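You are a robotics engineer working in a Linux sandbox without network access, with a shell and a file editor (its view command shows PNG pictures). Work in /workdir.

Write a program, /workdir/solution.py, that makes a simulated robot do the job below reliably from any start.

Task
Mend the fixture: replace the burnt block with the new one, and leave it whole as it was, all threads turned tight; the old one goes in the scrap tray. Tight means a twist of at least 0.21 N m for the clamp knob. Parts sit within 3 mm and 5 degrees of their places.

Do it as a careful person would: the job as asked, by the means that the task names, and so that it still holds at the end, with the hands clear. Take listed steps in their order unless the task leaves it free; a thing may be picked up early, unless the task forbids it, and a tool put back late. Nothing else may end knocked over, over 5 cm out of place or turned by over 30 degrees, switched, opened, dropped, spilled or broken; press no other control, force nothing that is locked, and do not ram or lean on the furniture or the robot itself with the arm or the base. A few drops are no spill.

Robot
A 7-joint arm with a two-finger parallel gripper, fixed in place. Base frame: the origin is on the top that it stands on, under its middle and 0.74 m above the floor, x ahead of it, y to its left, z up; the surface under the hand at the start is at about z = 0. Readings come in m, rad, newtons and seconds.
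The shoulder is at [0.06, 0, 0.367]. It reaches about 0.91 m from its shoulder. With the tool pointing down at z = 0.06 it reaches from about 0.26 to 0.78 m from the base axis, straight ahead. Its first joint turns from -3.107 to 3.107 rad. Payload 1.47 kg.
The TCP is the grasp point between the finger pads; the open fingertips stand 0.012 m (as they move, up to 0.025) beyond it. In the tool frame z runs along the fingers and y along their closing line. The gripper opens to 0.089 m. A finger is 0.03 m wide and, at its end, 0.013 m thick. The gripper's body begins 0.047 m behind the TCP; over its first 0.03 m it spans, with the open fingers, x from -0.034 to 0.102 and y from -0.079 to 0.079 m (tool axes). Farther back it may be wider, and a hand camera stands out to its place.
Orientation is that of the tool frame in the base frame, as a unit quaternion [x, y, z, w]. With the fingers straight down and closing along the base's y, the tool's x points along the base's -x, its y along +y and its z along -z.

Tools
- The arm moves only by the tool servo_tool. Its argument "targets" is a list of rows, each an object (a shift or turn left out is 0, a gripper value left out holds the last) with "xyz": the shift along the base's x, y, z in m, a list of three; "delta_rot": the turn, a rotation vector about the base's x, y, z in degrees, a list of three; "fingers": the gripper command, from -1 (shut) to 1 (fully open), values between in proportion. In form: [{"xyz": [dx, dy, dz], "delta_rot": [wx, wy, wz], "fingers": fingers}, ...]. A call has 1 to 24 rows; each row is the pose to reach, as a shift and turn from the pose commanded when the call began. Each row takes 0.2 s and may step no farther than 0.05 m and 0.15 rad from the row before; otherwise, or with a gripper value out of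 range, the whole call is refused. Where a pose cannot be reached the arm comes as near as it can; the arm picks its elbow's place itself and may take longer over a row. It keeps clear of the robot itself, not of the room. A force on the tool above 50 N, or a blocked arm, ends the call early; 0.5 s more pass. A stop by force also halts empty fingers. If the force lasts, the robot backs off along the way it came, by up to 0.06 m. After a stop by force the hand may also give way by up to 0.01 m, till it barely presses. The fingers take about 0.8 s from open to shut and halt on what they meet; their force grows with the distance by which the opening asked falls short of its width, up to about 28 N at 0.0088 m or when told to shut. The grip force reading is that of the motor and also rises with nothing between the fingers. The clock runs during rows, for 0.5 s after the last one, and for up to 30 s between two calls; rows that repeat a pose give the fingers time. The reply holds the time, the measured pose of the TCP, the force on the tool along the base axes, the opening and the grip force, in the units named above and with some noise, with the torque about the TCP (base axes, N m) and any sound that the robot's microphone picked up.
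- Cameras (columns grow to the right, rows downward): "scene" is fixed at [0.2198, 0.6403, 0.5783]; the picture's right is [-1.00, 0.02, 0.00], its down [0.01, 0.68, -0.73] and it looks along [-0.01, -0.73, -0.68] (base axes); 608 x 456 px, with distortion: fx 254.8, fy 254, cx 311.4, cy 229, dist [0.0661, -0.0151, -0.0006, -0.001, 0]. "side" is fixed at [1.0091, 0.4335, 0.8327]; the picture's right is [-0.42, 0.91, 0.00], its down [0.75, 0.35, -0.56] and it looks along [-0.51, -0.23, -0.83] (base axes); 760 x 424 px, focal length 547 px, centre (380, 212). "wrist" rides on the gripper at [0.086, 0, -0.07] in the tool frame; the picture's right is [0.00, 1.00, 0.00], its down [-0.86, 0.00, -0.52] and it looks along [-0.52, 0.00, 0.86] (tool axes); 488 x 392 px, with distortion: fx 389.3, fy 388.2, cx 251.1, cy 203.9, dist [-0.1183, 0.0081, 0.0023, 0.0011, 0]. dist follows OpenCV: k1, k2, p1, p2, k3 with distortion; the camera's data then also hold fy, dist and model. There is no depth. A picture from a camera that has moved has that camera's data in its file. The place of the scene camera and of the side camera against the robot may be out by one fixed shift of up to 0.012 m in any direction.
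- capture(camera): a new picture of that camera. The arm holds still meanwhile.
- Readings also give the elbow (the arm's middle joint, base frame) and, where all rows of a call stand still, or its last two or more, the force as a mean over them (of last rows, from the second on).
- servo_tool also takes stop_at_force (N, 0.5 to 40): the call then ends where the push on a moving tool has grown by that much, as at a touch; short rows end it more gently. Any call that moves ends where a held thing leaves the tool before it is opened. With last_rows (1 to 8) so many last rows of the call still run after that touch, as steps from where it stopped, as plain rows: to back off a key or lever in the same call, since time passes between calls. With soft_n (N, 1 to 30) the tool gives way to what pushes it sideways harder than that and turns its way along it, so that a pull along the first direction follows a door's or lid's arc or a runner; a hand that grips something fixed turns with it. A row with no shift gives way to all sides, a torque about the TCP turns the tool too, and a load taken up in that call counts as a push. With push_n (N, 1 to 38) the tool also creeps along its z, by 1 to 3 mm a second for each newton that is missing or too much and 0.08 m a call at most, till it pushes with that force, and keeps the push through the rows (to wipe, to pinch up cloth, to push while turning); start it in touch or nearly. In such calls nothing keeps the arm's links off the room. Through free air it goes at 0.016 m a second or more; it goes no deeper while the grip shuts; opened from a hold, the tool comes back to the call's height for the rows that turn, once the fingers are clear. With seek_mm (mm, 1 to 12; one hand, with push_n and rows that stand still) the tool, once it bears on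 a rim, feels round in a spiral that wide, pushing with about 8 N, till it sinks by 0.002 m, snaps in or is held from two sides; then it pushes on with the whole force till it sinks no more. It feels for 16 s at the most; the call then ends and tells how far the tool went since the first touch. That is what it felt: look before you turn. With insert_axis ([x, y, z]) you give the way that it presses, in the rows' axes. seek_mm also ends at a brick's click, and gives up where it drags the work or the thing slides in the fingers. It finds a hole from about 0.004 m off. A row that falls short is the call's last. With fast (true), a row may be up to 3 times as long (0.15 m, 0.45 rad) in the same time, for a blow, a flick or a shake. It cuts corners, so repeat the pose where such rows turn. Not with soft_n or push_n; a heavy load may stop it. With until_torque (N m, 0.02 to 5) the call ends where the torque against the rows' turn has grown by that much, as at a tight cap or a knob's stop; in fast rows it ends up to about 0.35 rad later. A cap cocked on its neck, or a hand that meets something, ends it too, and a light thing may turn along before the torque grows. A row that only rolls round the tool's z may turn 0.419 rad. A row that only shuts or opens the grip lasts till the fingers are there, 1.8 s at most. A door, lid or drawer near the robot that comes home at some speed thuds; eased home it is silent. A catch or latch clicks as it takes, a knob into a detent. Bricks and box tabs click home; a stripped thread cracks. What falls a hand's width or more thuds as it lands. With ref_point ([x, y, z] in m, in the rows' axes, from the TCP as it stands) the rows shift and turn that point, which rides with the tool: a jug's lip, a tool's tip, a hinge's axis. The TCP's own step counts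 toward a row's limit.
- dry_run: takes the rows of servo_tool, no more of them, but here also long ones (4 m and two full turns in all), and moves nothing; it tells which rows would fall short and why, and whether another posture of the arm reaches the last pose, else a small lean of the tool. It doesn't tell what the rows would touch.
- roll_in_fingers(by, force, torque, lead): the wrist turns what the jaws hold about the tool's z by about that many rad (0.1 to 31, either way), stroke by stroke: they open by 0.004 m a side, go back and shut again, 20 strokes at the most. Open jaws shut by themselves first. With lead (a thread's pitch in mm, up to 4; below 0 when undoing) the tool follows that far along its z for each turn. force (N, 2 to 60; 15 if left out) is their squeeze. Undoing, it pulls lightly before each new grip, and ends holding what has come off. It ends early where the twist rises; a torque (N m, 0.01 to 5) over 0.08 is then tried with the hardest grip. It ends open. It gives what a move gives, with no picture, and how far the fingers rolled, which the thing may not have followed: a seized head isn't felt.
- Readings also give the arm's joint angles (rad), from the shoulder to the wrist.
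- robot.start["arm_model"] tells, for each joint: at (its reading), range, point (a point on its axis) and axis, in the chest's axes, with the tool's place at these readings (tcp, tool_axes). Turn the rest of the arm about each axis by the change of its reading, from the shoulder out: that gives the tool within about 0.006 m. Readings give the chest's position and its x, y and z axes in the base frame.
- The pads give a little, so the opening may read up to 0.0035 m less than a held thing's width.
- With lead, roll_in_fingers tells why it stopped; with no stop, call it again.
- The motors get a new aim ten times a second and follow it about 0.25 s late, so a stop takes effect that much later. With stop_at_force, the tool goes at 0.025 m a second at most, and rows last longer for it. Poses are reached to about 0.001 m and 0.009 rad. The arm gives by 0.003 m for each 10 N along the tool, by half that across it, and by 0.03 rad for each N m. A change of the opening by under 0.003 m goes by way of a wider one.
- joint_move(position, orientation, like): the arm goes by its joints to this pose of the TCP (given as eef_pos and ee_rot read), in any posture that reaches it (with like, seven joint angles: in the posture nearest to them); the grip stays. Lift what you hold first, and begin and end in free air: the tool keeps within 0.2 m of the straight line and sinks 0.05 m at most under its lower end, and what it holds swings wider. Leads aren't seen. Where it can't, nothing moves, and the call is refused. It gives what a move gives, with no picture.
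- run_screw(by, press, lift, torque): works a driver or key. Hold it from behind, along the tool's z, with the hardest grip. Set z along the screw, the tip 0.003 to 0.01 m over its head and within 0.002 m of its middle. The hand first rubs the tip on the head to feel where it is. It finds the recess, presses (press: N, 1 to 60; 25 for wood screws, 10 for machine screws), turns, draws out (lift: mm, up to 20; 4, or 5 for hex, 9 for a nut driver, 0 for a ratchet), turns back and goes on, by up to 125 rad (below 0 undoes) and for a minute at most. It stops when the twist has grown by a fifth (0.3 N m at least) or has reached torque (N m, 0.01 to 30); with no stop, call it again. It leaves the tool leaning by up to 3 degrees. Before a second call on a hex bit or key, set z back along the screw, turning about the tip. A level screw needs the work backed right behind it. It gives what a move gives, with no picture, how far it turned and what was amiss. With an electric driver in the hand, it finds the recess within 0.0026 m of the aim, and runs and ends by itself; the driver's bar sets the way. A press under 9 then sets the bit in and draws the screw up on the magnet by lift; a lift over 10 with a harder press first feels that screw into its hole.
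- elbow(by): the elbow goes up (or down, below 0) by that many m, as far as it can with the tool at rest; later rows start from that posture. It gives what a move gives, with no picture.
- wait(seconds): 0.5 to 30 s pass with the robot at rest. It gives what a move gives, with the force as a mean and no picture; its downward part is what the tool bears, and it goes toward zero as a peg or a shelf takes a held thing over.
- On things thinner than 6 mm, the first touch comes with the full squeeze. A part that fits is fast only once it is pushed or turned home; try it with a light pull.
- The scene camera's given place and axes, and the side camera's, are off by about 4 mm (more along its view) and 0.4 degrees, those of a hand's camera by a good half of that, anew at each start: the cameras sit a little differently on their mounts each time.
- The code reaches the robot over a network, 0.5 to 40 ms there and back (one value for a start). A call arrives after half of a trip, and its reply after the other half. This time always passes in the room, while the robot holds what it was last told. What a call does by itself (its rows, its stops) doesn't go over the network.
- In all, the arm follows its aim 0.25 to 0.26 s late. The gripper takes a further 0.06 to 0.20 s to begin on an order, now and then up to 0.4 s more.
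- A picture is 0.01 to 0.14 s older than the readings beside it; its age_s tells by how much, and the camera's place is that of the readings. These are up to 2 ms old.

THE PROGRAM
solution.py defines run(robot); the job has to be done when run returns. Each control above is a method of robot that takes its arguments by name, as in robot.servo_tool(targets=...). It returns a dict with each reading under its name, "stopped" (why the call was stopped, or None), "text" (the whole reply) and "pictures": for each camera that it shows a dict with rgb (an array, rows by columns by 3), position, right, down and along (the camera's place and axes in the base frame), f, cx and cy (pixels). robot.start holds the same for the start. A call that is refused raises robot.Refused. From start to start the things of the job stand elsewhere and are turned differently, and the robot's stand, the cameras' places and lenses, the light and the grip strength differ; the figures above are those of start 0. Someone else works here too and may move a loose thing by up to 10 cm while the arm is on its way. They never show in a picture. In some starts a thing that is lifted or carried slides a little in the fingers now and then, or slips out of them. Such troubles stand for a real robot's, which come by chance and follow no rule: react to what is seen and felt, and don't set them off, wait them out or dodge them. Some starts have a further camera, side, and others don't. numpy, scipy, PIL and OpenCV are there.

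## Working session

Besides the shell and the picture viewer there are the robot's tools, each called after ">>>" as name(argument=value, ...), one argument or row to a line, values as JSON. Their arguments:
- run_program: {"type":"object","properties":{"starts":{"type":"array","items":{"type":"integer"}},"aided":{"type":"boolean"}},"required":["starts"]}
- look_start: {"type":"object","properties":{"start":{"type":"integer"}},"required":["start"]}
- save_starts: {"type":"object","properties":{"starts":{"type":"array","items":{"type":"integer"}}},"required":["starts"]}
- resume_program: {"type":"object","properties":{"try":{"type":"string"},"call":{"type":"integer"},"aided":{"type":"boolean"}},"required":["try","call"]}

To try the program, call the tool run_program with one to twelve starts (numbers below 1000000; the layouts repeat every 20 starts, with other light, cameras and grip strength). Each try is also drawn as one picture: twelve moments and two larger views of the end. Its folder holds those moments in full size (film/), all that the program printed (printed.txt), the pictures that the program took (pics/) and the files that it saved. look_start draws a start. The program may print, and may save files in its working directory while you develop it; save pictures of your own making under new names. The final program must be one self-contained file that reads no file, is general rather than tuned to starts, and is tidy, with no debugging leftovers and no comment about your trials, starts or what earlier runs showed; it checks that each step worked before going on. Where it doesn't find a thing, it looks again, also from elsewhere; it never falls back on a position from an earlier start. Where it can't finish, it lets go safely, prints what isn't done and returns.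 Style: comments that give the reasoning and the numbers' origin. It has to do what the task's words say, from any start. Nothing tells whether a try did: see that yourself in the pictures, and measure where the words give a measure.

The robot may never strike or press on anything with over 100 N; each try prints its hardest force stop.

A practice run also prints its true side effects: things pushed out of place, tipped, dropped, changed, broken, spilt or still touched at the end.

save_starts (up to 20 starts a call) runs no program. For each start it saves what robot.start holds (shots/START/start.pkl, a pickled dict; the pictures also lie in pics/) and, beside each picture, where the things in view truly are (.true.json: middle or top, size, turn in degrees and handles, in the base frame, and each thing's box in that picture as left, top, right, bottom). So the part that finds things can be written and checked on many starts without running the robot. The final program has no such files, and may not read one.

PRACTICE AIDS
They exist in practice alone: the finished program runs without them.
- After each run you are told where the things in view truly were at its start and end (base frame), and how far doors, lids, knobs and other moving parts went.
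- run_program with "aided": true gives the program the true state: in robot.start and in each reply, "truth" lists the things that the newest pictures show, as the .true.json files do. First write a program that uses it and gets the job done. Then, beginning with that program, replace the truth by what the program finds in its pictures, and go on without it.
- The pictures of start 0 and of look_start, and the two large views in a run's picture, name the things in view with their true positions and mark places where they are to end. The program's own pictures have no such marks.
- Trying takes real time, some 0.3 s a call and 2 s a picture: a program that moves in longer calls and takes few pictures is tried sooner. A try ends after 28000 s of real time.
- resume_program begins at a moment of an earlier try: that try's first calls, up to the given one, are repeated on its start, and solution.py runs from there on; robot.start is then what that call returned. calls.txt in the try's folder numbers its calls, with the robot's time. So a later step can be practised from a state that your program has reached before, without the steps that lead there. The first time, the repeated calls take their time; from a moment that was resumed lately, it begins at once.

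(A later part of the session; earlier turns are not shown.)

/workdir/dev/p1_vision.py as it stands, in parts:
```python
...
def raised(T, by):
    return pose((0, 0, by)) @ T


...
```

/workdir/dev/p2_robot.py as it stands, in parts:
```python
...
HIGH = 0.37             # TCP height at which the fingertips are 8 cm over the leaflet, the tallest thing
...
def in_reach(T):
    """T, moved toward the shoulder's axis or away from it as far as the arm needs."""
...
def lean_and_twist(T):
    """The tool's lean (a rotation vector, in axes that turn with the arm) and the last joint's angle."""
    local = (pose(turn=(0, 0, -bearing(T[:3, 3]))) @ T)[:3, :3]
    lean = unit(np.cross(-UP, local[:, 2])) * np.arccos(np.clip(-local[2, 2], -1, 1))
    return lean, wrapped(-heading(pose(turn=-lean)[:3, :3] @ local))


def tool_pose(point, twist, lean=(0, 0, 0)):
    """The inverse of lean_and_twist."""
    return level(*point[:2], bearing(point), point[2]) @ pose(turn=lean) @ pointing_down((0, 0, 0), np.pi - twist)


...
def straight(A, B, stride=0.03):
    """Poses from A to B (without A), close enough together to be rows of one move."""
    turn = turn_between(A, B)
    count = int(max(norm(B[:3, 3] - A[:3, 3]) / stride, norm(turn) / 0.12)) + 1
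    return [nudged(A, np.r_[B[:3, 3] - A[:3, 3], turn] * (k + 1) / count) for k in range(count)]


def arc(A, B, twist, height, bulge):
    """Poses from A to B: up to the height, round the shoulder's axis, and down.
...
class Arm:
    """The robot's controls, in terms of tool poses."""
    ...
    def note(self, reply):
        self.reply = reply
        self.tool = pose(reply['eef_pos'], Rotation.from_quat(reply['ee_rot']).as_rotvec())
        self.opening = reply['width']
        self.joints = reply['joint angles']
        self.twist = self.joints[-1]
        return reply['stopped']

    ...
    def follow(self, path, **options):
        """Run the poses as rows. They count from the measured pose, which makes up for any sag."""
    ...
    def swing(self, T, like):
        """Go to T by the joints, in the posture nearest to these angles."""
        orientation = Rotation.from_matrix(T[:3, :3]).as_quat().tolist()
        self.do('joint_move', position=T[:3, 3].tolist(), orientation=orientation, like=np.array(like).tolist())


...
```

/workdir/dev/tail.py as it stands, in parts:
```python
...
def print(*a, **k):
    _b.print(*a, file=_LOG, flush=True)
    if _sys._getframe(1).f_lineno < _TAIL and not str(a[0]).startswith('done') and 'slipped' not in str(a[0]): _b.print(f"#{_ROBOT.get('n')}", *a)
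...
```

```bash
cd /workdir && cat dev/tail.py; cat dev/mk.sh; ls runs/074_start3103 runs/074_start3103/pics | head -30
```

```text
# ---- development logging
import time as _time
_ROBOT = {}
import builtins as _b, sys as _sys
_LOG = open('log.txt', 'w')
def print(*a, **k):
    _b.print(*a, file=_LOG, flush=True)
    if _sys._getframe(1).f_lineno < _TAIL and not str(a[0]).startswith('done') and 'slipped' not in str(a[0]): _b.print(f"#{_ROBOT.get('n')}", *a)
_TAIL = _sys._getframe().f_lineno
def _fmt(T): return 'None' if T is None else f'{np.round(T[:3,3]*1000,1).tolist()} yaw {heading(T)/DEG:.1f} tilt {tilt(T)/DEG:.1f}'
_NAMES = {'knob': 'clamp knob', 'guide plate': 'guide plate', 'burnt block': 'burnt block', 'new block': 'block', 'sound block': 'block', 'scrap tray': 'scrap tray', 'leaflet': 'fixture leaflet'}
def _err(thing, T):
    c = apply(T, thing.shape.middle)
    L = [t for t in _ROBOT.get('truth', []) if t['name'] == _NAMES[thing.name]]
    if not L: return ''
    t = min(L, key=lambda t: norm(np.array(t['centre']) - c))
    return f" ERR {np.round((c-t['centre'])*1000,1).tolist()} dyaw {wrapped(heading(T)-t['yaw']*DEG,np.pi)/DEG:.1f} truetilt {t['tilt']}"
def _wrap(cls, name, after=None, before=None):
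    f = getattr(cls, name)
    def g(self, *a, **k):
        if before: before(self, *a, **k)
        r = f(self, *a, **k)
        if after: after(self, r, *a, **k)
        return r
    setattr(cls, name, g)
def _picture(self, camera):
    r = self.robot.capture(camera=camera); _ROBOT['n'] = _ROBOT.get('n', 0) + 1
    _ROBOT['truth'] = r.get('truth', []); return r['pictures'][camera]
Arm.picture = _picture
def _do(self, r, control, **k):
    _ROBOT['n'] = _ROBOT.get('n', 0) + 1; p = self.reply
    t = k.get('targets', [])
    if r or control != 'servo_tool' or 'push_n' in k or 'reach' in p['text'] or 'sound' in p['text'] or 'hear' in p['text'] or (len(t) == 1 and 'fingers' in t[0]):
        extra = ' | '.join(l for l in p['text'].split('\n') if not l.startswith(('eef', 'ee_rot', 'joint', 'elbow', 'chest', 'clock', 'stops so')))
        if control != 'wait': print(f"   #{_ROBOT['n']} t={p['clock']} {control}", {a: b for a, b in k.items() if a != 'targets'}, p['eef_pos'], f'j7 {self.twist:.2f}', extra[:330])
_wrap(Arm, 'do', _do)
_wrap(Arm, 'raise_elbow', before=lambda s: print(f"   #{_ROBOT['n']} at", s.reply['eef_pos'], s.reply['joint angles'], 'lack', round(elbow_above(wrist_centre(s.tool))[2] - s.reply['elbow'][2], 3)))
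_wrap(Arm, 'settle', lambda s, r, goal, about=(0,0,0), **k: print(f"   #{_ROBOT['n']} settled", np.round((apply(s.tool,about)-apply(goal,about))*1000,1), np.round(turn_between(goal,s.tool)/DEG,1)))
_wrap(Bench, 'recognise', lambda s, r, thing, *a: print(f" #{_ROBOT['n']} recognise{len(a[0])} {thing.name} {r[0]:.2f} {_fmt(r[1])}{_err(thing, r[1])}"))
_wrap(Bench, 'survey', lambda s, r: print(' survey: frame', _fmt(s.frame), _err(s.plate, s.plate.pose), 'corr', np.round(s.arm.correction[:3,3]*1000,1), np.round(turn_between(np.eye(4), s.arm.correction)/DEG,2), '\n  leaflet', _fmt(s.leaflet.pose), '\n  tray', _fmt(s.tray.pose), '\n  new', _fmt(s.new.pose), 'pocket', s.pocket))
_wrap(Hands, 'measure_grip', lambda s, r, v: print(f" #{_ROBOT['n']} grip {s.held.name} {r} {np.round(s.arm.grip[:3,3]*1000,1)} pitch {np.arctan2(s.arm.grip[0,2],-s.arm.grip[2,2])/DEG:.1f}{_err(s.held, s.arm.tool @ s.arm.grip)}"))
_wrap(Hands, 'close_on', before=lambda s, thing, tool, width: print(f" #{_ROBOT['n']} close_on {thing.name} {_fmt(thing.pose)}{_err(thing, thing.pose)} lean {np.round(lean_and_twist(tool)[0]/DEG)} twist {lean_and_twist(tool)[1]:.2f} w {width:.3f}"))
_wrap(Bench, 'lose', before=lambda s: _b.print(f"#{_ROBOT['n']} {'inj' if _ROBOT.get('inj') == _ROBOT['n'] else 'LOST'} {s.held.name} z {(s.arm.tool @ s.arm.grip)[2, 3]:.3f}"))
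_wrap(Hands, 'let_go', before=lambda s: print(f" #{_ROBOT['n']} let_go {s.held.name} {_fmt(s.arm.tool @ s.arm.grip)}"))
_likeness = likeness
def likeness(shape, views, T):
    r = _likeness(shape, views, T)
    if _ROBOT.get('k', 0) != _ROBOT['n']:
        _ROBOT['k'] = _ROBOT['n']; print(f"      like {r:.2f} edges {agreement(shape, views, T):.2f} colour {min(colour_share(shape, v, T) for v in views):.2f}")
    return r
_INJECT = 0.0
_follow = Arm.follow
def _drop(self, path, **options):
    job = _ROBOT['job']; rng = _ROBOT['rng']
    long = len(path) > 3 and job.held and (not options or options.get('stop_at_force') == 15)
    key = long and (job.held.name, job.burnt.pose is not None and norm(job.burnt.pose[:2, 3] - job.frame[:2, 3]) < .1)
    if long and key not in _ROBOT.setdefault('keys', set()) and rng.random() < _INJECT * (0.3 if options else 2):
        _ROBOT['keys'].add(key)
        _ROBOT['drops'] = _ROBOT.get('drops', 0) + 1
        k = int(rng.integers(len(path) // 2, len(path)) if options else rng.integers(1, min(len(path), 7))); leg = (path + [path[-1]] * 3)[:k + 3]
        start = self.before = self.tool; f = float(min(2 * (self.opening + 0.012) / FULL_OPENING - 1, 1))
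        rows = [dict({'xyz': (T[:3, 3] - start[:3, 3]).tolist(), 'delta_rot': (turn_between(start, T) / DEG).tolist()}, **({'fingers': f} if j >= k else {})) for j, T in enumerate(leg)]
        self.do('servo_tool', targets=rows[:24]); self.follow([raised(self.tool, 0.02)]); self.before = start; self.set_opening(0)
        _ROBOT['inj'] = _ROBOT['n']
        return 'the held thing left the tool'
    return _follow(self, path, **options)
Arm.follow = _drop
def _init(self, r, robot):
    _ROBOT['job'] = self; _ROBOT['rng'] = np.random.default_rng(int(robot.start['pictures']['wrist']['rgb'].sum()))
_wrap(Bench, '__init__', _init)
_run = run
def run(robot):
    t = _time.process_time()
    try: _run(robot)
    finally: _b.print('cpu', round(_time.process_time() - t), 'calls', _ROBOT.get('n'))
_TEST = None
if _TEST == 'flip':
    _lift = Hands.lift
    def _flip(self, j5):
        arm = self.arm; self.rise()
        self.travel(tool_pose(self.over_bench(0.45), 1.0))
        j = arm.joints
        arm.swing(tool_pose(arm.tool[:3, 3], 1.0, (0.15 * np.sign(j5), 0, 0)), [*j[:4], j5, -1.2, j[6] - np.pi])
        print('  flipped', arm.joints)
    def _lift2(self):
        _lift(self)
        if self.held is self.burnt and not _ROBOT.get('f1'):
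            _ROBOT['f1'] = 1; _flip(self, 2.95); self.arm.joints[4] = 2.95; raise Trouble('test flip held')
    Hands.lift = _lift2
    _survey = Bench.survey
    def _survey2(self):
        _survey(self); _flip(self, -2.8)
    Bench.survey = _survey2
if _TEST in ('flip', 'upend'):
    _wrong = wrong_face
    def wrong_face(shape, views, T):
        if _ROBOT.get('lie') and shape is PLATE and abs(T[2, 2]) > 0.7:
            return _wrong(shape, views, T @ shape.upended)
        return _wrong(shape, views, T)
    _put = Job.put_in_seat
    def _put2(self, thing, seat, stages):
        if thing is self.plate:
            _ROBOT['lie'] = True; thing.pose = thing.pose @ PLATE.upended; creases = PLATE.creases
            PLATE.creases = [apply(PLATE.upended, c) for c in creases]
            self.bring(thing, lambda T: tilt(T) < 10 * DEG, self.park)
            _ROBOT['lie'] = False; PLATE.creases = creases; thing.pose = thing.pose @ PLATE.upended; print('  lie ends')
        _put(self, thing, seat, stages)
    Job.put_in_seat = _put2
if _TEST == 'bridge':
    _choose = Hands.choose_grip
    def _choose2(self, thing, seats):
        if thing is self.plate and _ROBOT.get('b', 0) < 3:
            _ROBOT['b'] = _ROBOT.get('b', 0) + 1
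            if _ROBOT['b'] == 2:
                options = [o for o in makeshift_grips(PLATE, thing.pose) if o[1] == BRIDGE * MM]
                return min(options, key=lambda o: self.effort(o[0], o[1] + 2 * PLAY))[:2] if print('  bridge efforts', [self.effort(o[0], o[1] + 2 * PLAY) for o in options]) is None else None
        return _choose(self, thing, seats)
    Hands.choose_grip = _choose2
if _TEST == 'near':
    _pocket = Job.put_in_pocket
    def _pocket2(self, block, x):
        if block is self.new:
            for far, ang in ((0.19, 0.1), (0.172, -0.15)):
                xy = np.array([0.06 + far * np.cos(ang), far * np.sin(ang)]); yaw = _ROBOT['rng'].uniform(0, 6.28)
                try:
                    self.bring(block, lambda T: norm(T[:2, 3] - xy) < 0.012, lambda: self.set_down([(xy, yaw + k * np.pi / 2, -l * DEG, l / 10) for k in range(4) for l in (12, 18)]) , ())
                    _b.print('placed', far)
                except Stuck: _b.print('not placed', far)
                if self.held: self.park()
        _pocket(self, block, x)
    Job.put_in_pocket = _pocket2
    _steps = Job.steps
    Job.steps = lambda self: _steps(self)[:5]
if _TEST == 'axial':
    def _topple(self):
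        global setting_down
        knob = self.knob; _choose = Hands.choose_grip; _down = setting_down
        def pitch(T): g = inv(T) @ knob.pose; return np.arctan2(g[0, 2], -g[2, 2])
        def only(keep):
            def choose(self, thing, seats):
                o = [o for o in makeshift_grips(KNOB, thing.pose) if keep(o)]
                o = min(o, key=lambda o: o[2] + self.grip_effort(*o[:2])); print('  forced', o[1:], self.grip_effort(*o[:2])); return o[:2]
            return choose
        Hands.choose_grip = only(lambda o: abs(pitch(o[0]) - 55 * DEG) < 2 * DEG and o[1] > .031)
        self.pick(knob, self.locate(knob), ())
        setting_down = lambda shape, grip, s=0: (pointing_down((0, 0, 0), 0) @ pose(turn=(0, -35 * DEG, 0)), 0)
        self.park(); setting_down = _down
        Hands.choose_grip = only(lambda o: o[1] < .031)
        self.pick(knob, self.locate(knob), ())
        Hands.choose_grip = _choose
    _steps = Job.steps
    Job.steps = lambda self: _steps(self)[:2] + [('topple', lambda: _topple(self))] + _steps(self)[-1:]
_wrap(Hands, 'push_clear', lambda s, r, thing, **k: r and _b.print(f"#{_ROBOT['n']} dragged {thing.name} to {_fmt(thing.pose)}", k), lambda s, thing, **k: print(f" #{_ROBOT['n']} drag {thing.name} from {_fmt(thing.pose)}"))
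if _TEST == 'drag':
    _choose = Hands.choose_grip
    def _choose3(self, thing, seats):
        if thing.pose[2, 3] < 0.01 and thing.name not in _ROBOT.setdefault('dr', set()):
            _ROBOT['dr'].add(thing.name); return None
        return _choose(self, thing, seats)
    Hands.choose_grip = _choose3
if _TEST == 'edge':
    def _edge(self):
        global setting_down
        plate = self.plate; _choose = Hands.choose_grip; _down = setting_down
        def only(keep):
            def choose(self, thing, seats):
                o = [o for o in makeshift_grips(PLATE, thing.pose) if keep(o)]
                o = min(o, key=lambda o: o[2] + self.grip_effort(*o[:2])); print('  forced', o[1:], self.grip_effort(*o[:2])); return o[:2]
            return choose
        def lean(o): return np.arcsin(o[0][2, 0])
        for w in (0.054, 0.012):
            views = self.locate(plate)
            Hands.choose_grip = only(lambda o: abs(abs(lean(o)) - 55 * DEG) < 2 * DEG and abs(o[1] - w) < .001)
            self.pick(plate, views, ())
            setting_down = lambda shape, grip, s=0: (pointing_down((0, 0, 0), 0) @ pose(turn=(0, -35 * DEG, 0)), 1)
            self.park(); setting_down = _down
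        Hands.choose_grip = _choose
    _steps = Job.steps
    Job.steps = lambda self: _steps(self)[:3] + [('edge', lambda: _edge(self))] + _steps(self)[-2:-1]
Job.torque = 0
if _TEST == 'aside':
    _choose = Hands.choose_grip; _pushes = Hands.pushes
    def _choose4(self, thing, seats):
        if thing is self.new and not _ROBOT.get('pushed'):
            _ROBOT['pushed'] = True; return None
        return _choose(self, thing, seats)
    Hands.choose_grip = _choose4
    def _pushes4(self, thing):
        _effort = self.effort
        self.effort = lambda T, *a, **k: _effort(T, *a, **k) + 3 * (abs(lean_and_twist(T)[0][0]) < 10 * DEG)
        out = list(_pushes(self, thing)); del self.effort
        print('  pushes', sorted({tuple(np.round(lean_and_twist(p[0])[0] / DEG)) for p in out}))
        return out
    Hands.pushes = _pushes4
import pickle as _pickle
def _dump(s, tag):
    d = {k: v for k, v in s.__dict__.items() if k not in ('overviews', 'arm', 'airspace', 'outline', 'things', 'parts', 'held') and not isinstance(v, Thing)}
    d['T'] = {k: dict(pose=v.pose, cramped=v.cramped, shaky=v.shaky) for k, v in s.__dict__.items() if isinstance(v, Thing) and k != 'held'}
    d['held'] = next((k for k, v in s.__dict__.items() if v is s.held and k != 'held'), None) if s.held else None
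    d['outline'] = s.outline.corners
    d['arm'] = {k: v for k, v in s.arm.__dict__.items() if k not in ('robot', 'reply')}
    d['reply'] = {k: v for k, v in s.arm.reply.items() if k != 'pictures'}
    _pickle.dump(d, open(f"{tag}_{_ROBOT['n']}.pkl", 'wb'))
_wrap(Hands, 'park', before=lambda s: _dump(s, 'park'))
if _TEST == 'tight':
    _choose = Hands.choose_grip
    Hands.choose_grip = lambda self, thing, seats, play=PLAY: None if play == PLAY else _choose(self, thing, seats, play)
    Hands.push_clear = lambda self, thing: False
if _TEST == 'lean':
    _lift = Hands.lift
    def _lift3(self):
        _lift(self)
        if self.held is self.plate and not _ROBOT.get('l'):
            _ROBOT['l'] = 1; rng = _ROBOT['rng']; arm = self.arm
            shift = self.frame[:3, :3] @ (rng.uniform(-.01, .01), rng.choice((-1, 1)) * rng.uniform(.017, .024), 0.012)
            arm.follow(straight(arm.tool, pose(shift) @ arm.tool)); arm.set_opening(0.085); arm.follow([raised(arm.tool, 0.03)]); arm.set_opening(0)
            _ROBOT['inj'] = _ROBOT['n']; self.check_load()
    Hands.lift = _lift3
    _steps = Job.steps
    Job.steps = lambda self: _steps(self)[:3] + _steps(self)[-2:-1]
cd /workdir/dev
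cat p1_vision.py p2_robot.py p3_job.py > prog.py
if [ "$1" = final ]; then cp prog.py ../solution.py; else cat prog.py tail.py | sed "s/^_INJECT = 0.0/_INJECT = ${1:-0.0}/; s/^_TEST = None/_TEST = '${2:-}'/" > ../solution.py; fi
python3 -c "import ast;ast.parse(open('/workdir/solution.py').read())"; wc -l ../solution.py
runs/074_start3103:
calls.txt
film
film.png
pics
printed.txt
solution.py

runs/074_start3103/pics:
000_scene.json
000_scene.png
000_side.json
000_side.png
000_wrist.json
000_wrist.png
005_wrist.json
005_wrist.png
007_wrist.json
007_wrist.png
010_wrist.json
010_wrist.png
012_wrist.json
012_wrist.png
015_wrist.json
015_wrist.png
019_wrist.json
019_wrist.png
023_wrist.json
023_wrist.png
025_wrist.json
```

```bash
cd /workdir && sed -n 470,620p dev/p3_job.py
```

```text
    def grip_knob(self, twist=0.0):
        """Put the open fingers round the knob, with the tool's axis on the stud's."""
        arm = self.arm
        tool = tool_pose(np.r_[self.frame[:2, 3], self.knob.pose[2, 3] + proper_grip(KNOB)[2, 3]], twist)
        arm.set_opening(KNOB.size[1] + 2 * PLAY)
        self.travel(raised(tool, 30 * MM))
        if arm.feel_to(tool, 5):
            arm.feel_to(raised(tool, 30 * MM), 15)
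            raise Trouble('the fingers met something on their way round the knob')
        arm.settle(tool)

    def leave_knob(self):
        self.arm.set_opening(KNOB.size[1] + 2 * PLAY)
        self.arm.feel_to(raised(self.arm.tool, 35 * MM), 15)

    def unscrew(self):
        """One spell of undoing, about 2.5 turns; ends holding the knob if it has come off."""
        arm = self.arm
        self.grip_knob()
        start = arm.tool[2, 3]
        stopped = arm.do('roll_in_fingers', by=-31, lead=-PITCH, force=25)
        self.knob.pose = level(*self.frame[:2, 3], 0, min(self.knob.pose[2, 3] + arm.tool[2, 3] - start, STUD_TOP * MM))
        if stopped and abs(arm.opening - KNOB.size[1]) < 3.5 * MM:
            arm.set_opening(0)
            self.held, arm.grip = self.knob, inv(proper_grip(KNOB))
            self.lift()
        else:
            self.leave_knob()

    def tighten(self):
        """One spell of doing the knob up; says whether it is now tight and down on the plate."""
        arm = self.arm
        self.put_knob_on()
        self.grip_knob()
        start = arm.tool[2, 3]
        stopped = arm.do('roll_in_fingers', by=31, lead=PITCH, torque=0.2, force=25)
        self.knob.pose = self.seat(max((self.knob.pose[2, 3] + arm.tool[2, 3] - start) / MM, KNOB_SEAT))
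        self.leave_knob()
        if not stopped:
            return False
        self.locate(self.knob)
        if self.knob.pose[2, 3] > (KNOB_SEAT + 2.5) * MM:
            self.put_aside(self.knob)
            raise Trouble('the knob jammed before it was down')
        return self.turn_home()

    def turn_home(self):
        """The roll's own stop acts on single readings, which chatter by 0.1 N m: go on by their mean."""
        arm = self.arm
        self.grip_knob(-1.0)
        idle = []
        for _ in range(8):
            arm.do('wait', seconds=0.5)
            idle.append(arm.reply['wrist_torque'][2])
        arm.set_opening(0)
        readings, turned_by = [0.0] * 8, 0
        while turned_by < 120 and np.mean(readings[-8:]) < TIGHTEN_TO:
            step = 3.0 if np.mean(readings[-3:]) < 0.15 else 1.25       # near the end a degree adds 0.015 N m
            if arm.do('servo_tool', targets=[{'delta_rot': [0, 0, -step]}]):
                break
            turned_by += step
            readings.append(arm.reply['wrist_torque'][2] - np.mean(idle))
        self.torque = np.mean(readings[-8:])
        self.leave_knob()
        return self.torque >= TIGHTEN_TO

    def put_knob_on(self):
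        seats = [self.seat(THREAD_START) @ level(0, 0, k * 30 * DEG) for k in range(12)]
        self.bring(self.knob, self.on_thread, lambda: self.fit(seats, [STUD_TOP]), seats)

    def put_in_seat(self, thing, seat, stages):
        seats = [seat, seat @ level(0, 0, np.pi)]
        self.bring(thing, lambda T: self.sits_at(T, seat), lambda: self.fit(seats, stages), seats)

    def put_in_pocket(self, block, x):
        self.put_in_seat(block, self.seat(POCKET_FLOOR, x), [RIM_TOP])

    def put_plate_on(self):
        """It goes over the stud first, and then its recesses go over the blocks' tops."""
        self.put_in_seat(self.plate, self.seat(PLATE_SEAT), [STUD_TOP, POCKET_FLOOR + 20])

    def steps(self):
        return [
            ('find the fixture, the new block and the tray', lambda: self.persist(lambda: self.survey() or True, 3)),
            ('take the knob off', lambda: self.put_aside(self.knob)),
            ('take the plate off', lambda: self.put_aside(self.plate)),
            ('scrap the burnt block', lambda: self.bring(self.burnt, self.in_tray, self.scrap)),
            ('fit the new block', lambda: self.put_in_pocket(self.new, self.pocket)),
            ('check the other block', lambda: self.put_in_pocket(self.sound, -self.pocket)),
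            ('put the plate on', self.put_plate_on),
            ('put the knob on and tighten it', lambda: self.persist(self.tighten)),
        ]

    def withdraw(self):
        """Leave nothing in the hand, and the hand clear."""
        for _ in range(3):
            with contextlib.suppress(Trouble):
                if self.held:
                    self.park()
        with contextlib.suppress(Trouble):
            if self.held:               # no bare mat can be reached: set it down on whatever is below
                self.arm.feel_to(raised(self.arm.tool, -self.arm.tool[2, 3]), 4)
                self.let_go()
            self.rise()


def run(robot):
    job = Job(robot)
    steps = job.steps()
    try:
        while steps:
            steps[0][1]()
            print('done:', steps.pop(0)[0])
        print(f'The fixture is mended; the knob took {job.torque:.2f} N m.')
    except Exception as reason:         # Stuck, or anything unforeseen: either way the hand must still let go
        print(f'Stopped: {reason}. Not done: {", ".join(name for name, _ in steps)}.')
    job.withdraw()
```

View /workdir/runs/074_start3103/film.png

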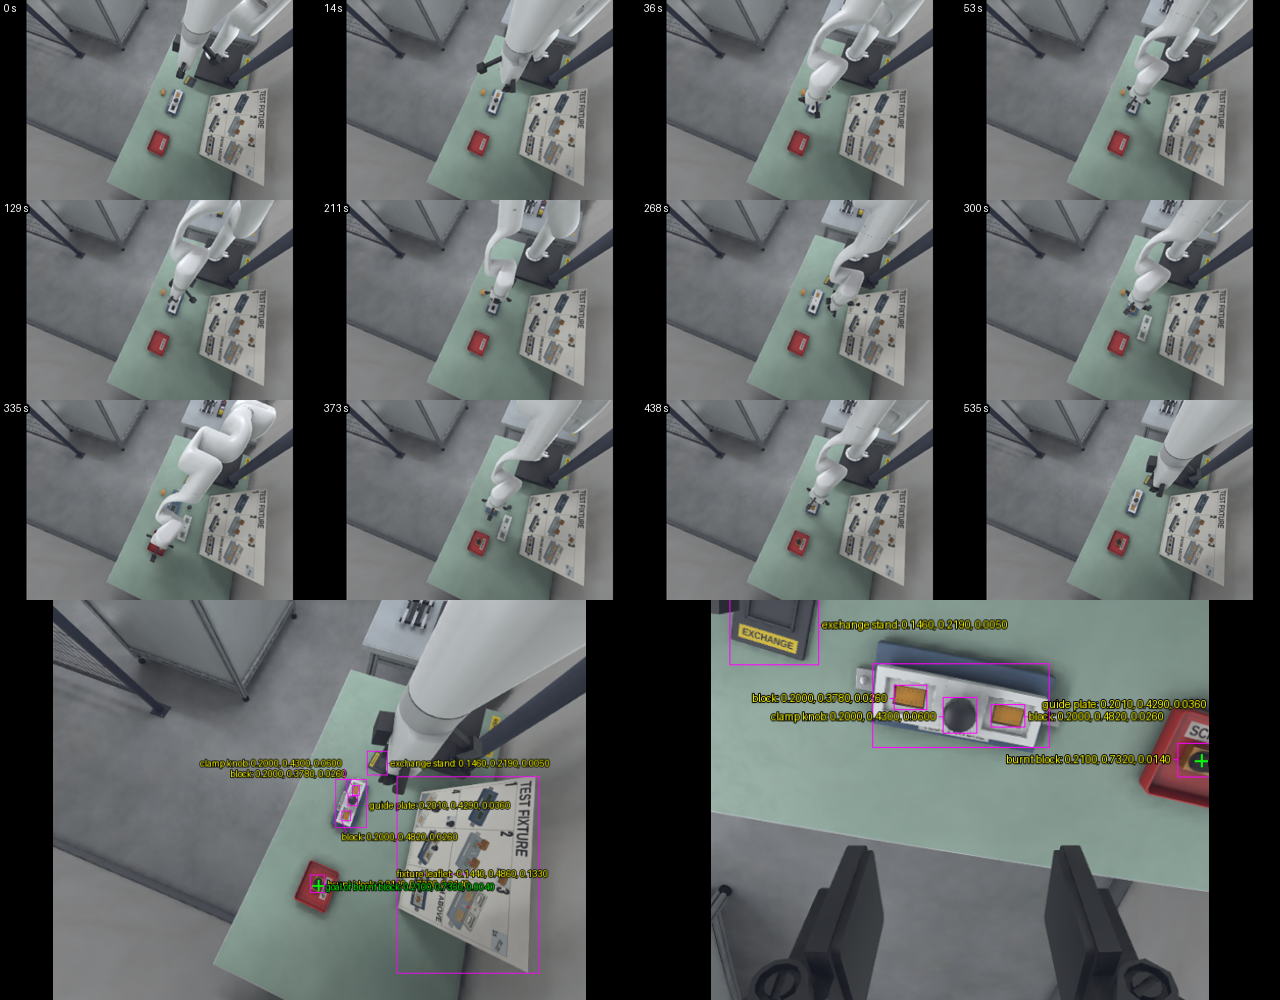

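```bash
cd /workdir && cp solution.py /tmp/solution_074.py && cat dev/p1_vision.py dev/p2_robot.py dev/p3_job.py > solution.py && cat >> solution.py <<'EOF'


def run(robot):
    arm = Arm.__new__(Arm); arm.robot = robot; arm.note(robot.start); arm.before = arm.tool
    def show(tag):
        print(tag, arm.reply['eef_pos'], arm.joints, 'elbow', arm.reply['elbow'], 'twist', np.round(lean_and_twist(arm.tool)[1], 2), arm.reply['stopped'])
    show('start')
    arm.follow(straight(arm.tool, raised(arm.tool, HIGH - arm.tool[2, 3]))); show('rose')
    twist = np.clip(lean_and_twist(arm.tool)[1], -2, 2)
    goal = in_reach(tool_pose(arm.tool[:3, 3], twist, (0, 0, 0)))
    arm.swing(goal, [*arm.joints[:4], 0, 1, twist]); show('swung'); print(arm.reply['text'][:600])
    goal = tool_pose(np.array([0.06, 0.41, 0.37]), twist)
    arm.follow(arc(arm.tool, goal, arm.twist, 0.37, 0)); show('travel'); print(arm.reply['text'][:900])
EOF
grep -h " at " runs/07[0-3]*/log.txt | awk -F'[][]' '{print $4}' | awk -F, '{if ($7>2.9||$7<-2.9) c++; n++} END {print c, n}'; grep -h "roll_in" runs/072*/log.txt | cut -c1-200 | head -20
```

```text
151 2368
   #28 t=118.3 roll_in_fingers {'by': -31, 'lead': -1.25, 'force': 25} [0.5202, 0.15, 0.0808] j7 -2.96 force: [0.4, 0.3, 0.3] | mean force: [-0.05, -0.08, 0.13] | wrist_torque: [-0.02, -0.02, -0.01] |
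   #38 t=201.3 roll_in_fingers {'by': -31, 'lead': -1.25, 'force': 25} [0.52, 0.15, 0.0837] j7 -2.94 force: [0.7, -0.1, 0.2] | mean force: [-0.12, 0.06, -0.09] | wrist_torque: [0.01, -0.01, 0.01] | wi
   #48 t=240.9 roll_in_fingers {'by': -31, 'lead': -1.25, 'force': 25} [0.5191, 0.1494, 0.0893] j7 -2.93 force: [-0.1, 0.8, 0.2] | wrist_torque: [0.0, -0.01, 0.0] | width: 0.0315 | grasp_force: 27.7 |
   #383 t=945.4 roll_in_fingers {'by': 31, 'lead': 1.25, 'torque': 0.2, 'force': 25} [0.5201, 0.15, 0.0803] j7 3.00 force: [0.8, 0.2, -0.6] | mean force: [0.23, -0.04, 0.02] | wrist_torque: [-0.01, -0
   #393 t=1036.7 roll_in_fingers {'by': 31, 'lead': 1.25, 'torque': 0.2, 'force': 25} [0.5198, 0.1496, 0.0776] j7 2.12 force: [0.1, 0.0, 0.1] | mean force: [0.09, 0.34, 0.14] | wrist_torque: [0.02, 0.
   #30 t=124.9 roll_in_fingers {'by': -31, 'lead': -1.25, 'force': 25} [0.4699, 0.1997, 0.0816] j7 -2.91 force: [0.2, -0.3, 0.1] | mean force: [0.09, -0.08, 0.03] | wrist_torque: [0.01, 0.0, -0.02] | 
   #43 t=211.4 roll_in_fingers {'by': -31, 'lead': -1.25, 'force': 25} [0.4699, 0.2002, 0.0842] j7 -2.90 force: [-0.4, 0.8, -0.5] | mean force: [0.02, -0.24, -0.21] | wrist_torque: [0.01, 0.02, 0.01] 
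   #59 t=256.0 roll_in_fingers {'by': -31, 'lead': -1.25, 'force': 25} [0.4698, 0.1995, 0.0899] j7 -2.97 force: [-0.2, 0.0, -0.5] | wrist_torque: [-0.02, -0.01, -0.02] | width: 0.0312 | grasp_force: 2
   #372 t=954.1 roll_in_fingers {'by': 31, 'lead': 1.25, 'torque': 0.2, 'force': 25} [0.4701, 0.1999, 0.0828] j7 3.05 force: [0.4, 0.1, -0.3] | mean force: [-0.08, -0.07, 0.0] | wrist_torque: [0.04, 0
   #388 t=1051.8 roll_in_fingers {'by': 31, 'lead': 1.25, 'torque': 0.2, 'force': 25} [0.47, 0.2, 0.0778] j7 1.96 force: [-0.1, -0.5, -0.1] | mean force: [0.07, 0.04, 0.06] | wrist_torque: [-0.03, -0.
   #26 t=117.1 roll_in_fingers {'by': -31, 'lead': -1.25, 'force': 25} [0.2501, 0.48, 0.0801] j7 -2.72 force: [-0.3, 0.3, -0.3] | mean force: [-0.08, -0.01, 0.1] | wrist_torque: [-0.01, -0.02, 0.01] |
   #41 t=203.3 roll_in_fingers {'by': -31, 'lead': -1.25, 'force': 25} [0.2499, 0.48, 0.0838] j7 -2.72 force: [1.0, -0.6, -0.1] | mean force: [-0.04, 0.02, -0.2] | wrist_torque: [-0.02, 0.02, 0.02] | 
   #51 t=242.3 roll_in_fingers {'by': -31, 'lead': -1.25, 'force': 25} [0.2501, 0.4799, 0.0886] j7 -2.72 force: [0.3, -1.7, -0.8] | wrist_torque: [-0.03, 0.02, 0.0] | width: 0.0315 | grasp_force: 27.9
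   #72 t=310.3 roll_in_fingers {'by': -31, 'lead': -1.25, 'force': 25} [0.2503, 0.4802, 0.0902] j7 -2.84 force: [0.2, 0.2, 0.7] | wrist_torque: [0.0, 0.0, -0.03] | width: 0.0316 | grasp_force: 28.2 | 
   #321 t=751.6 roll_in_fingers {'by': 31, 'lead': 1.25, 'torque': 0.2, 'force': 25} [0.2503, 0.4794, 0.0793] j7 3.03 force: [0.6, -0.8, -0.3] | mean force: [-0.22, -0.03, 0.19] | wrist_torque: [0.02,
   #330 t=832.1 roll_in_fingers {'by': 31, 'lead': 1.25, 'torque': 0.2, 'force': 25} [0.2501, 0.4799, 0.0766] j7 3.02 force: [0.2, 0.8, 0.3] | mean force: [-0.18, -0.12, 0.11] | wrist_torque: [0.04, 0
   #340 t=860.1 roll_in_fingers {'by': 31, 'lead': 1.25, 'torque': 0.2, 'force': 25} [0.25, 0.4795, 0.0763] j7 0.07 force: [0.0, -0.8, 0.2] | mean force: [0.07, 0.02, 0.19] | wrist_torque: [0.0, 0.02,
   #29 t=123.7 roll_in_fingers {'by': -31, 'lead': -1.25, 'force': 25} [0.2003, 0.4306, 0.082] j7 -2.83 force: [0.1, -0.2, 0.0] | mean force: [0.12, -0.05, 0.0] | wrist_torque: [-0.02, 0.02, -0.01] | 
   #44 t=210.5 roll_in_fingers {'by': -31, 'lead': -1.25, 'force': 25} [0.2002, 0.43, 0.0852] j7 -2.81 force: [1.0, 0.3, -0.6] | mean force: [0.07, -0.06, -0.05] | wrist_torque: [-0.01, 0.06, -0.04] |
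   #55 t=251.3 roll_in_fingers {'by': -31, 'lead': -1.25, 'force': 25} [0.1999, 0.4299, 0.0914] j7 -2.85 force: [0.7, 0.9, -0.2] | wrist_torque: [-0.02, 0.01, 0.02] | width: 0.0311 | grasp_force: 27.6
```

>>> resume_program(
  try="074_start3103",
  call=184,
)

```text
start 3103: the program ran to its end; ended at 449 s after 3 calls; force stops 0; side effects: none; picture: runs/075_start3103/film.png
truly, at the start (base frame, m): block middle [0.2, 0.378, 0.026], turned 90.0 degrees; block middle [0.316, 0.388, 0.01], turned -76.0 degrees; guide plate middle [0.2, 0.43, 0.036], turned 90.0 degrees; clamp knob middle [0.2, 0.43, 0.057], turned 90.0 degrees; burnt block middle [0.2, 0.482, 0.026], turned 90.0 degrees; scrap top [0.21, 0.735, 0.004], turned 89.0 degrees; exchange stand middle [0.146, 0.219, 0.005], turned 81.0 degrees
truly, at the end (base frame, m): block middle [0.2, 0.378, 0.026], turned 90.0 degrees; block middle [0.2, 0.482, 0.026], turned -90.0 degrees; guide plate middle [0.201, 0.429, 0.036], turned 90.0 degrees; clamp knob middle [0.202, 0.372, 0.052], turned 5.0 degrees; burnt block middle [0.211, 0.731, 0.014], turned 88.0 degrees; scrap top [0.21, 0.735, 0.004], turned 89.0 degrees; fixture leaflet middle [-0.144, 0.486, 0.133], turned 93.0 degrees; exchange stand middle [0.146, 0.219, 0.005], turned 81.0 degrees
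start [0.2066, 0.4247, 0.1254] [1.164, 0.298, 0.077, 2.327, -0.099, 0.515, 0.079] elbow [0.1097, 0.1294, 0.6336] twist -0.01 None
rose [0.2068, 0.4236, 0.3697] [1.114, -0.098, 0.131, 2.026, -0.014, 1.21, 0.002] elbow [0.0633, 0.0259, 0.6634] twist -0.01 None
swung [0.2069, 0.4234, 0.3699] [1.11, -0.096, 0.122, 2.021, 0.014, 1.215, -0.023] elbow [0.0646, 0.024, 0.6661] twist -0.01 None
clock: 446.9
eef_pos: [0.2069, 0.4234, 0.3699]
ee_rot: [0.811, 0.585, 0.0, 0.0]
force: [0.2, -0.2, 0.1]
wrist_torque: [-0.01, 0.01, 0.0]
width: 0.0515
grasp_force: 0.0
joint angles: [1.11, -0.096, 0.122, 2.021, 0.014, 1.215, -0.023]
elbow: [0.0646, 0.024, 0.6661]
chest position: [0.0001, -0.0001, 0.3669]
chest axes: [[1.0, 0.0, 0.0], [0.0, 1.0, 0.0], [0.0, 0.0, 1.0]]
travel [0.0595, 0.4095, 0.3695] [1.319, -0.232, 0.23, 2.155, 0.054, 1.211, -0.054] elbow [0.0453, -0.0133, 0.6622] twist -0.01 None
clock: 449.3
eef_pos: [0.0595, 0.4095, 0.3695]
ee_rot: [0.704, 0.71, 0.001, 0.0]
force: [-0.6, 0.0, 0.5]
wrist_torque: [-0.02, 0.03, 0.01]
width: 0.0515
grasp_force: 0.0
joint angles: [1.319, -0.232, 0.23, 2.155, 0.054, 1.211, -0.054]
elbow: [0.0453, -0.0133, 0.6622]
joints allow a turn about the tool's z of: [3.142, -2.967]
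chest position: [0.0001, -0.0001, 0.3669]
chest axes: [[1.0, 0.0, 0.0], [0.0, 1.0, 0.0], [0.0, 0.0, 1.0]]
```

```bash
cd /workdir && bash dev/mk.sh
```

```text
2221 ../solution.py
```

>>> run_program(
  starts=[3103,3109],
  aided=true,
)

```text
start 3103: the program ran to its end; ended at 544 s after 211 calls; force stops 0; side effects: none; picture: runs/076_start3103/film.png
truly, at the start (base frame, m): block middle [0.2, 0.378, 0.026], turned 90.0 degrees; block middle [0.316, 0.388, 0.01], turned -76.0 degrees; guide plate middle [0.2, 0.43, 0.036], turned 90.0 degrees; clamp knob middle [0.2, 0.43, 0.057], turned 90.0 degrees; burnt block middle [0.2, 0.482, 0.026], turned 90.0 degrees; scrap top [0.21, 0.735, 0.004], turned 89.0 degrees; exchange stand middle [0.146, 0.219, 0.005], turned 81.0 degrees
truly, at the end (base frame, m): block middle [0.2, 0.378, 0.026], turned 90.0 degrees; block middle [0.2, 0.482, 0.026], turned -90.0 degrees; guide plate middle [0.2, 0.429, 0.036], turned 90.0 degrees; clamp knob middle [0.2, 0.43, 0.06], turned 39.0 degrees; burnt block middle [0.211, 0.73, 0.014], turned 88.0 degrees; scrap top [0.21, 0.735, 0.004], turned 89.0 degrees; fixture leaflet middle [-0.144, 0.486, 0.133], turned 93.0 degrees; exchange stand middle [0.146, 0.219, 0.005], turned 81.0 degrees
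#195 the hand did not get to [0.06 0.41 0.37]: it fell short; trying again
#196 the hand did not get to [0.06 0.41 0.37]: it fell short; trying again
#197 the hand did not get to [0.06 0.41 0.37]: it fell short; trying again
#198 the hand did not get to [0.06 0.41 0.37]: it fell short; trying again
#199 the hand did not get to [0.06 0.41 0.37]: it fell short; trying again
#200 the hand did not get to [0.06 0.41 0.37]: it fell short; trying again
#201 the hand did not get to [0.06 0.41 0.37]: it fell short; trying again
#202 the hand did not get to [0.06 0.41 0.37]: it fell short; trying again
#203 the hand did not get to [0.06 0.41 0.37]: it fell short; trying again
#204 the hand did not get to [0.06 0.41 0.37]: it fell short; trying again
#205 the hand did not get to [0.06 0.41 0.37]: it fell short; trying again
#206 the hand did not get to [0.06 0.41 0.37]: it fell short; trying again
#207 the hand did not get to [0.06 0.41 0.37]: it fell short; trying again
#208 the hand did not get to [0.06 0.41 0.37]: it fell short; trying again
#209 the hand did not get to [0.06 0.41 0.37]: it fell short; trying again
#210 the hand did not get to [0.06 0.41 0.37]: it fell short; trying again
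#210 Stopped: it kept going wrong. Not done: put the knob on and tighten it.
cpu 43 calls 211

start 3109: the program ran to its end; ended at 575 s after 237 calls; force stops 0; side effects: none; picture: runs/076_start3109/film.png
truly, at the start (base frame, m): block middle [0.2, 0.378, 0.026], turned 90.0 degrees; block middle [0.336, 0.221, 0.01], turned 113.0 degrees; guide plate middle [0.2, 0.43, 0.036], turned 90.0 degrees; clamp knob middle [0.2, 0.43, 0.057], turned 90.0 degrees; burnt block middle [0.2, 0.482, 0.026], turned 90.0 degrees; scrap top [0.232, 0.679, 0.004], turned 120.0 degrees; fixture leaflet middle [-0.034, 0.546, 0.133], turned 96.0 degrees; scrap tray middle [0.232, 0.679, 0.014], turned 120.0 degrees
truly, at the end (base frame, m): block middle [0.2, 0.378, 0.026], turned 90.0 degrees; block middle [0.2, 0.482, 0.026], turned -90.0 degrees; guide plate middle [0.199, 0.429, 0.036], turned 90.0 degrees; clamp knob middle [0.2, 0.43, 0.06], turned 38.0 degrees; burnt block middle [0.232, 0.679, 0.014], turned 120.0 degrees; scrap top [0.232, 0.679, 0.004], turned 120.0 degrees; fixture leaflet middle [-0.034, 0.546, 0.133], turned 96.0 degrees; scrap tray middle [0.232, 0.679, 0.014], turned 120.0 degrees; exchange stand middle [0.069, 0.196, 0.005], turned 66.0 degrees
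#221 the hand did not get to [0.06 0.41 0.37]: it fell short; trying again
#222 the hand did not get to [0.06 0.41 0.37]: it fell short; trying again
#223 the hand did not get to [0.06 0.41 0.37]: it fell short; trying again
#224 the hand did not get to [0.06 0.41 0.37]: it fell short; trying again
#225 the hand did not get to [0.06 0.41 0.37]: it fell short; trying again
#226 the hand did not get to [0.06 0.41 0.37]: it fell short; trying again
#227 the hand did not get to [0.06 0.41 0.37]: it fell short; trying again
#228 the hand did not get to [0.06 0.41 0.37]: it fell short; trying again
#229 the hand did not get to [0.06 0.41 0.37]: it fell short; trying again
#230 the hand did not get to [0.06 0.41 0.37]: it fell short; trying again
#231 the hand did not get to [0.06 0.41 0.37]: it fell short; trying again
#232 the hand did not get to [0.06 0.41 0.37]: it fell short; trying again
#233 the hand did not get to [0.06 0.41 0.37]: it fell short; trying again
#234 the hand did not get to [0.06 0.41 0.37]: it fell short; trying again
#235 the hand did not get to [0.06 0.41 0.37]: it fell short; trying again
#236 the hand did not get to [0.06 0.41 0.37]: it fell short; trying again
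#236 Stopped: it kept going wrong. Not done: put the knob on and tighten it.
cpu 42 calls 237
```

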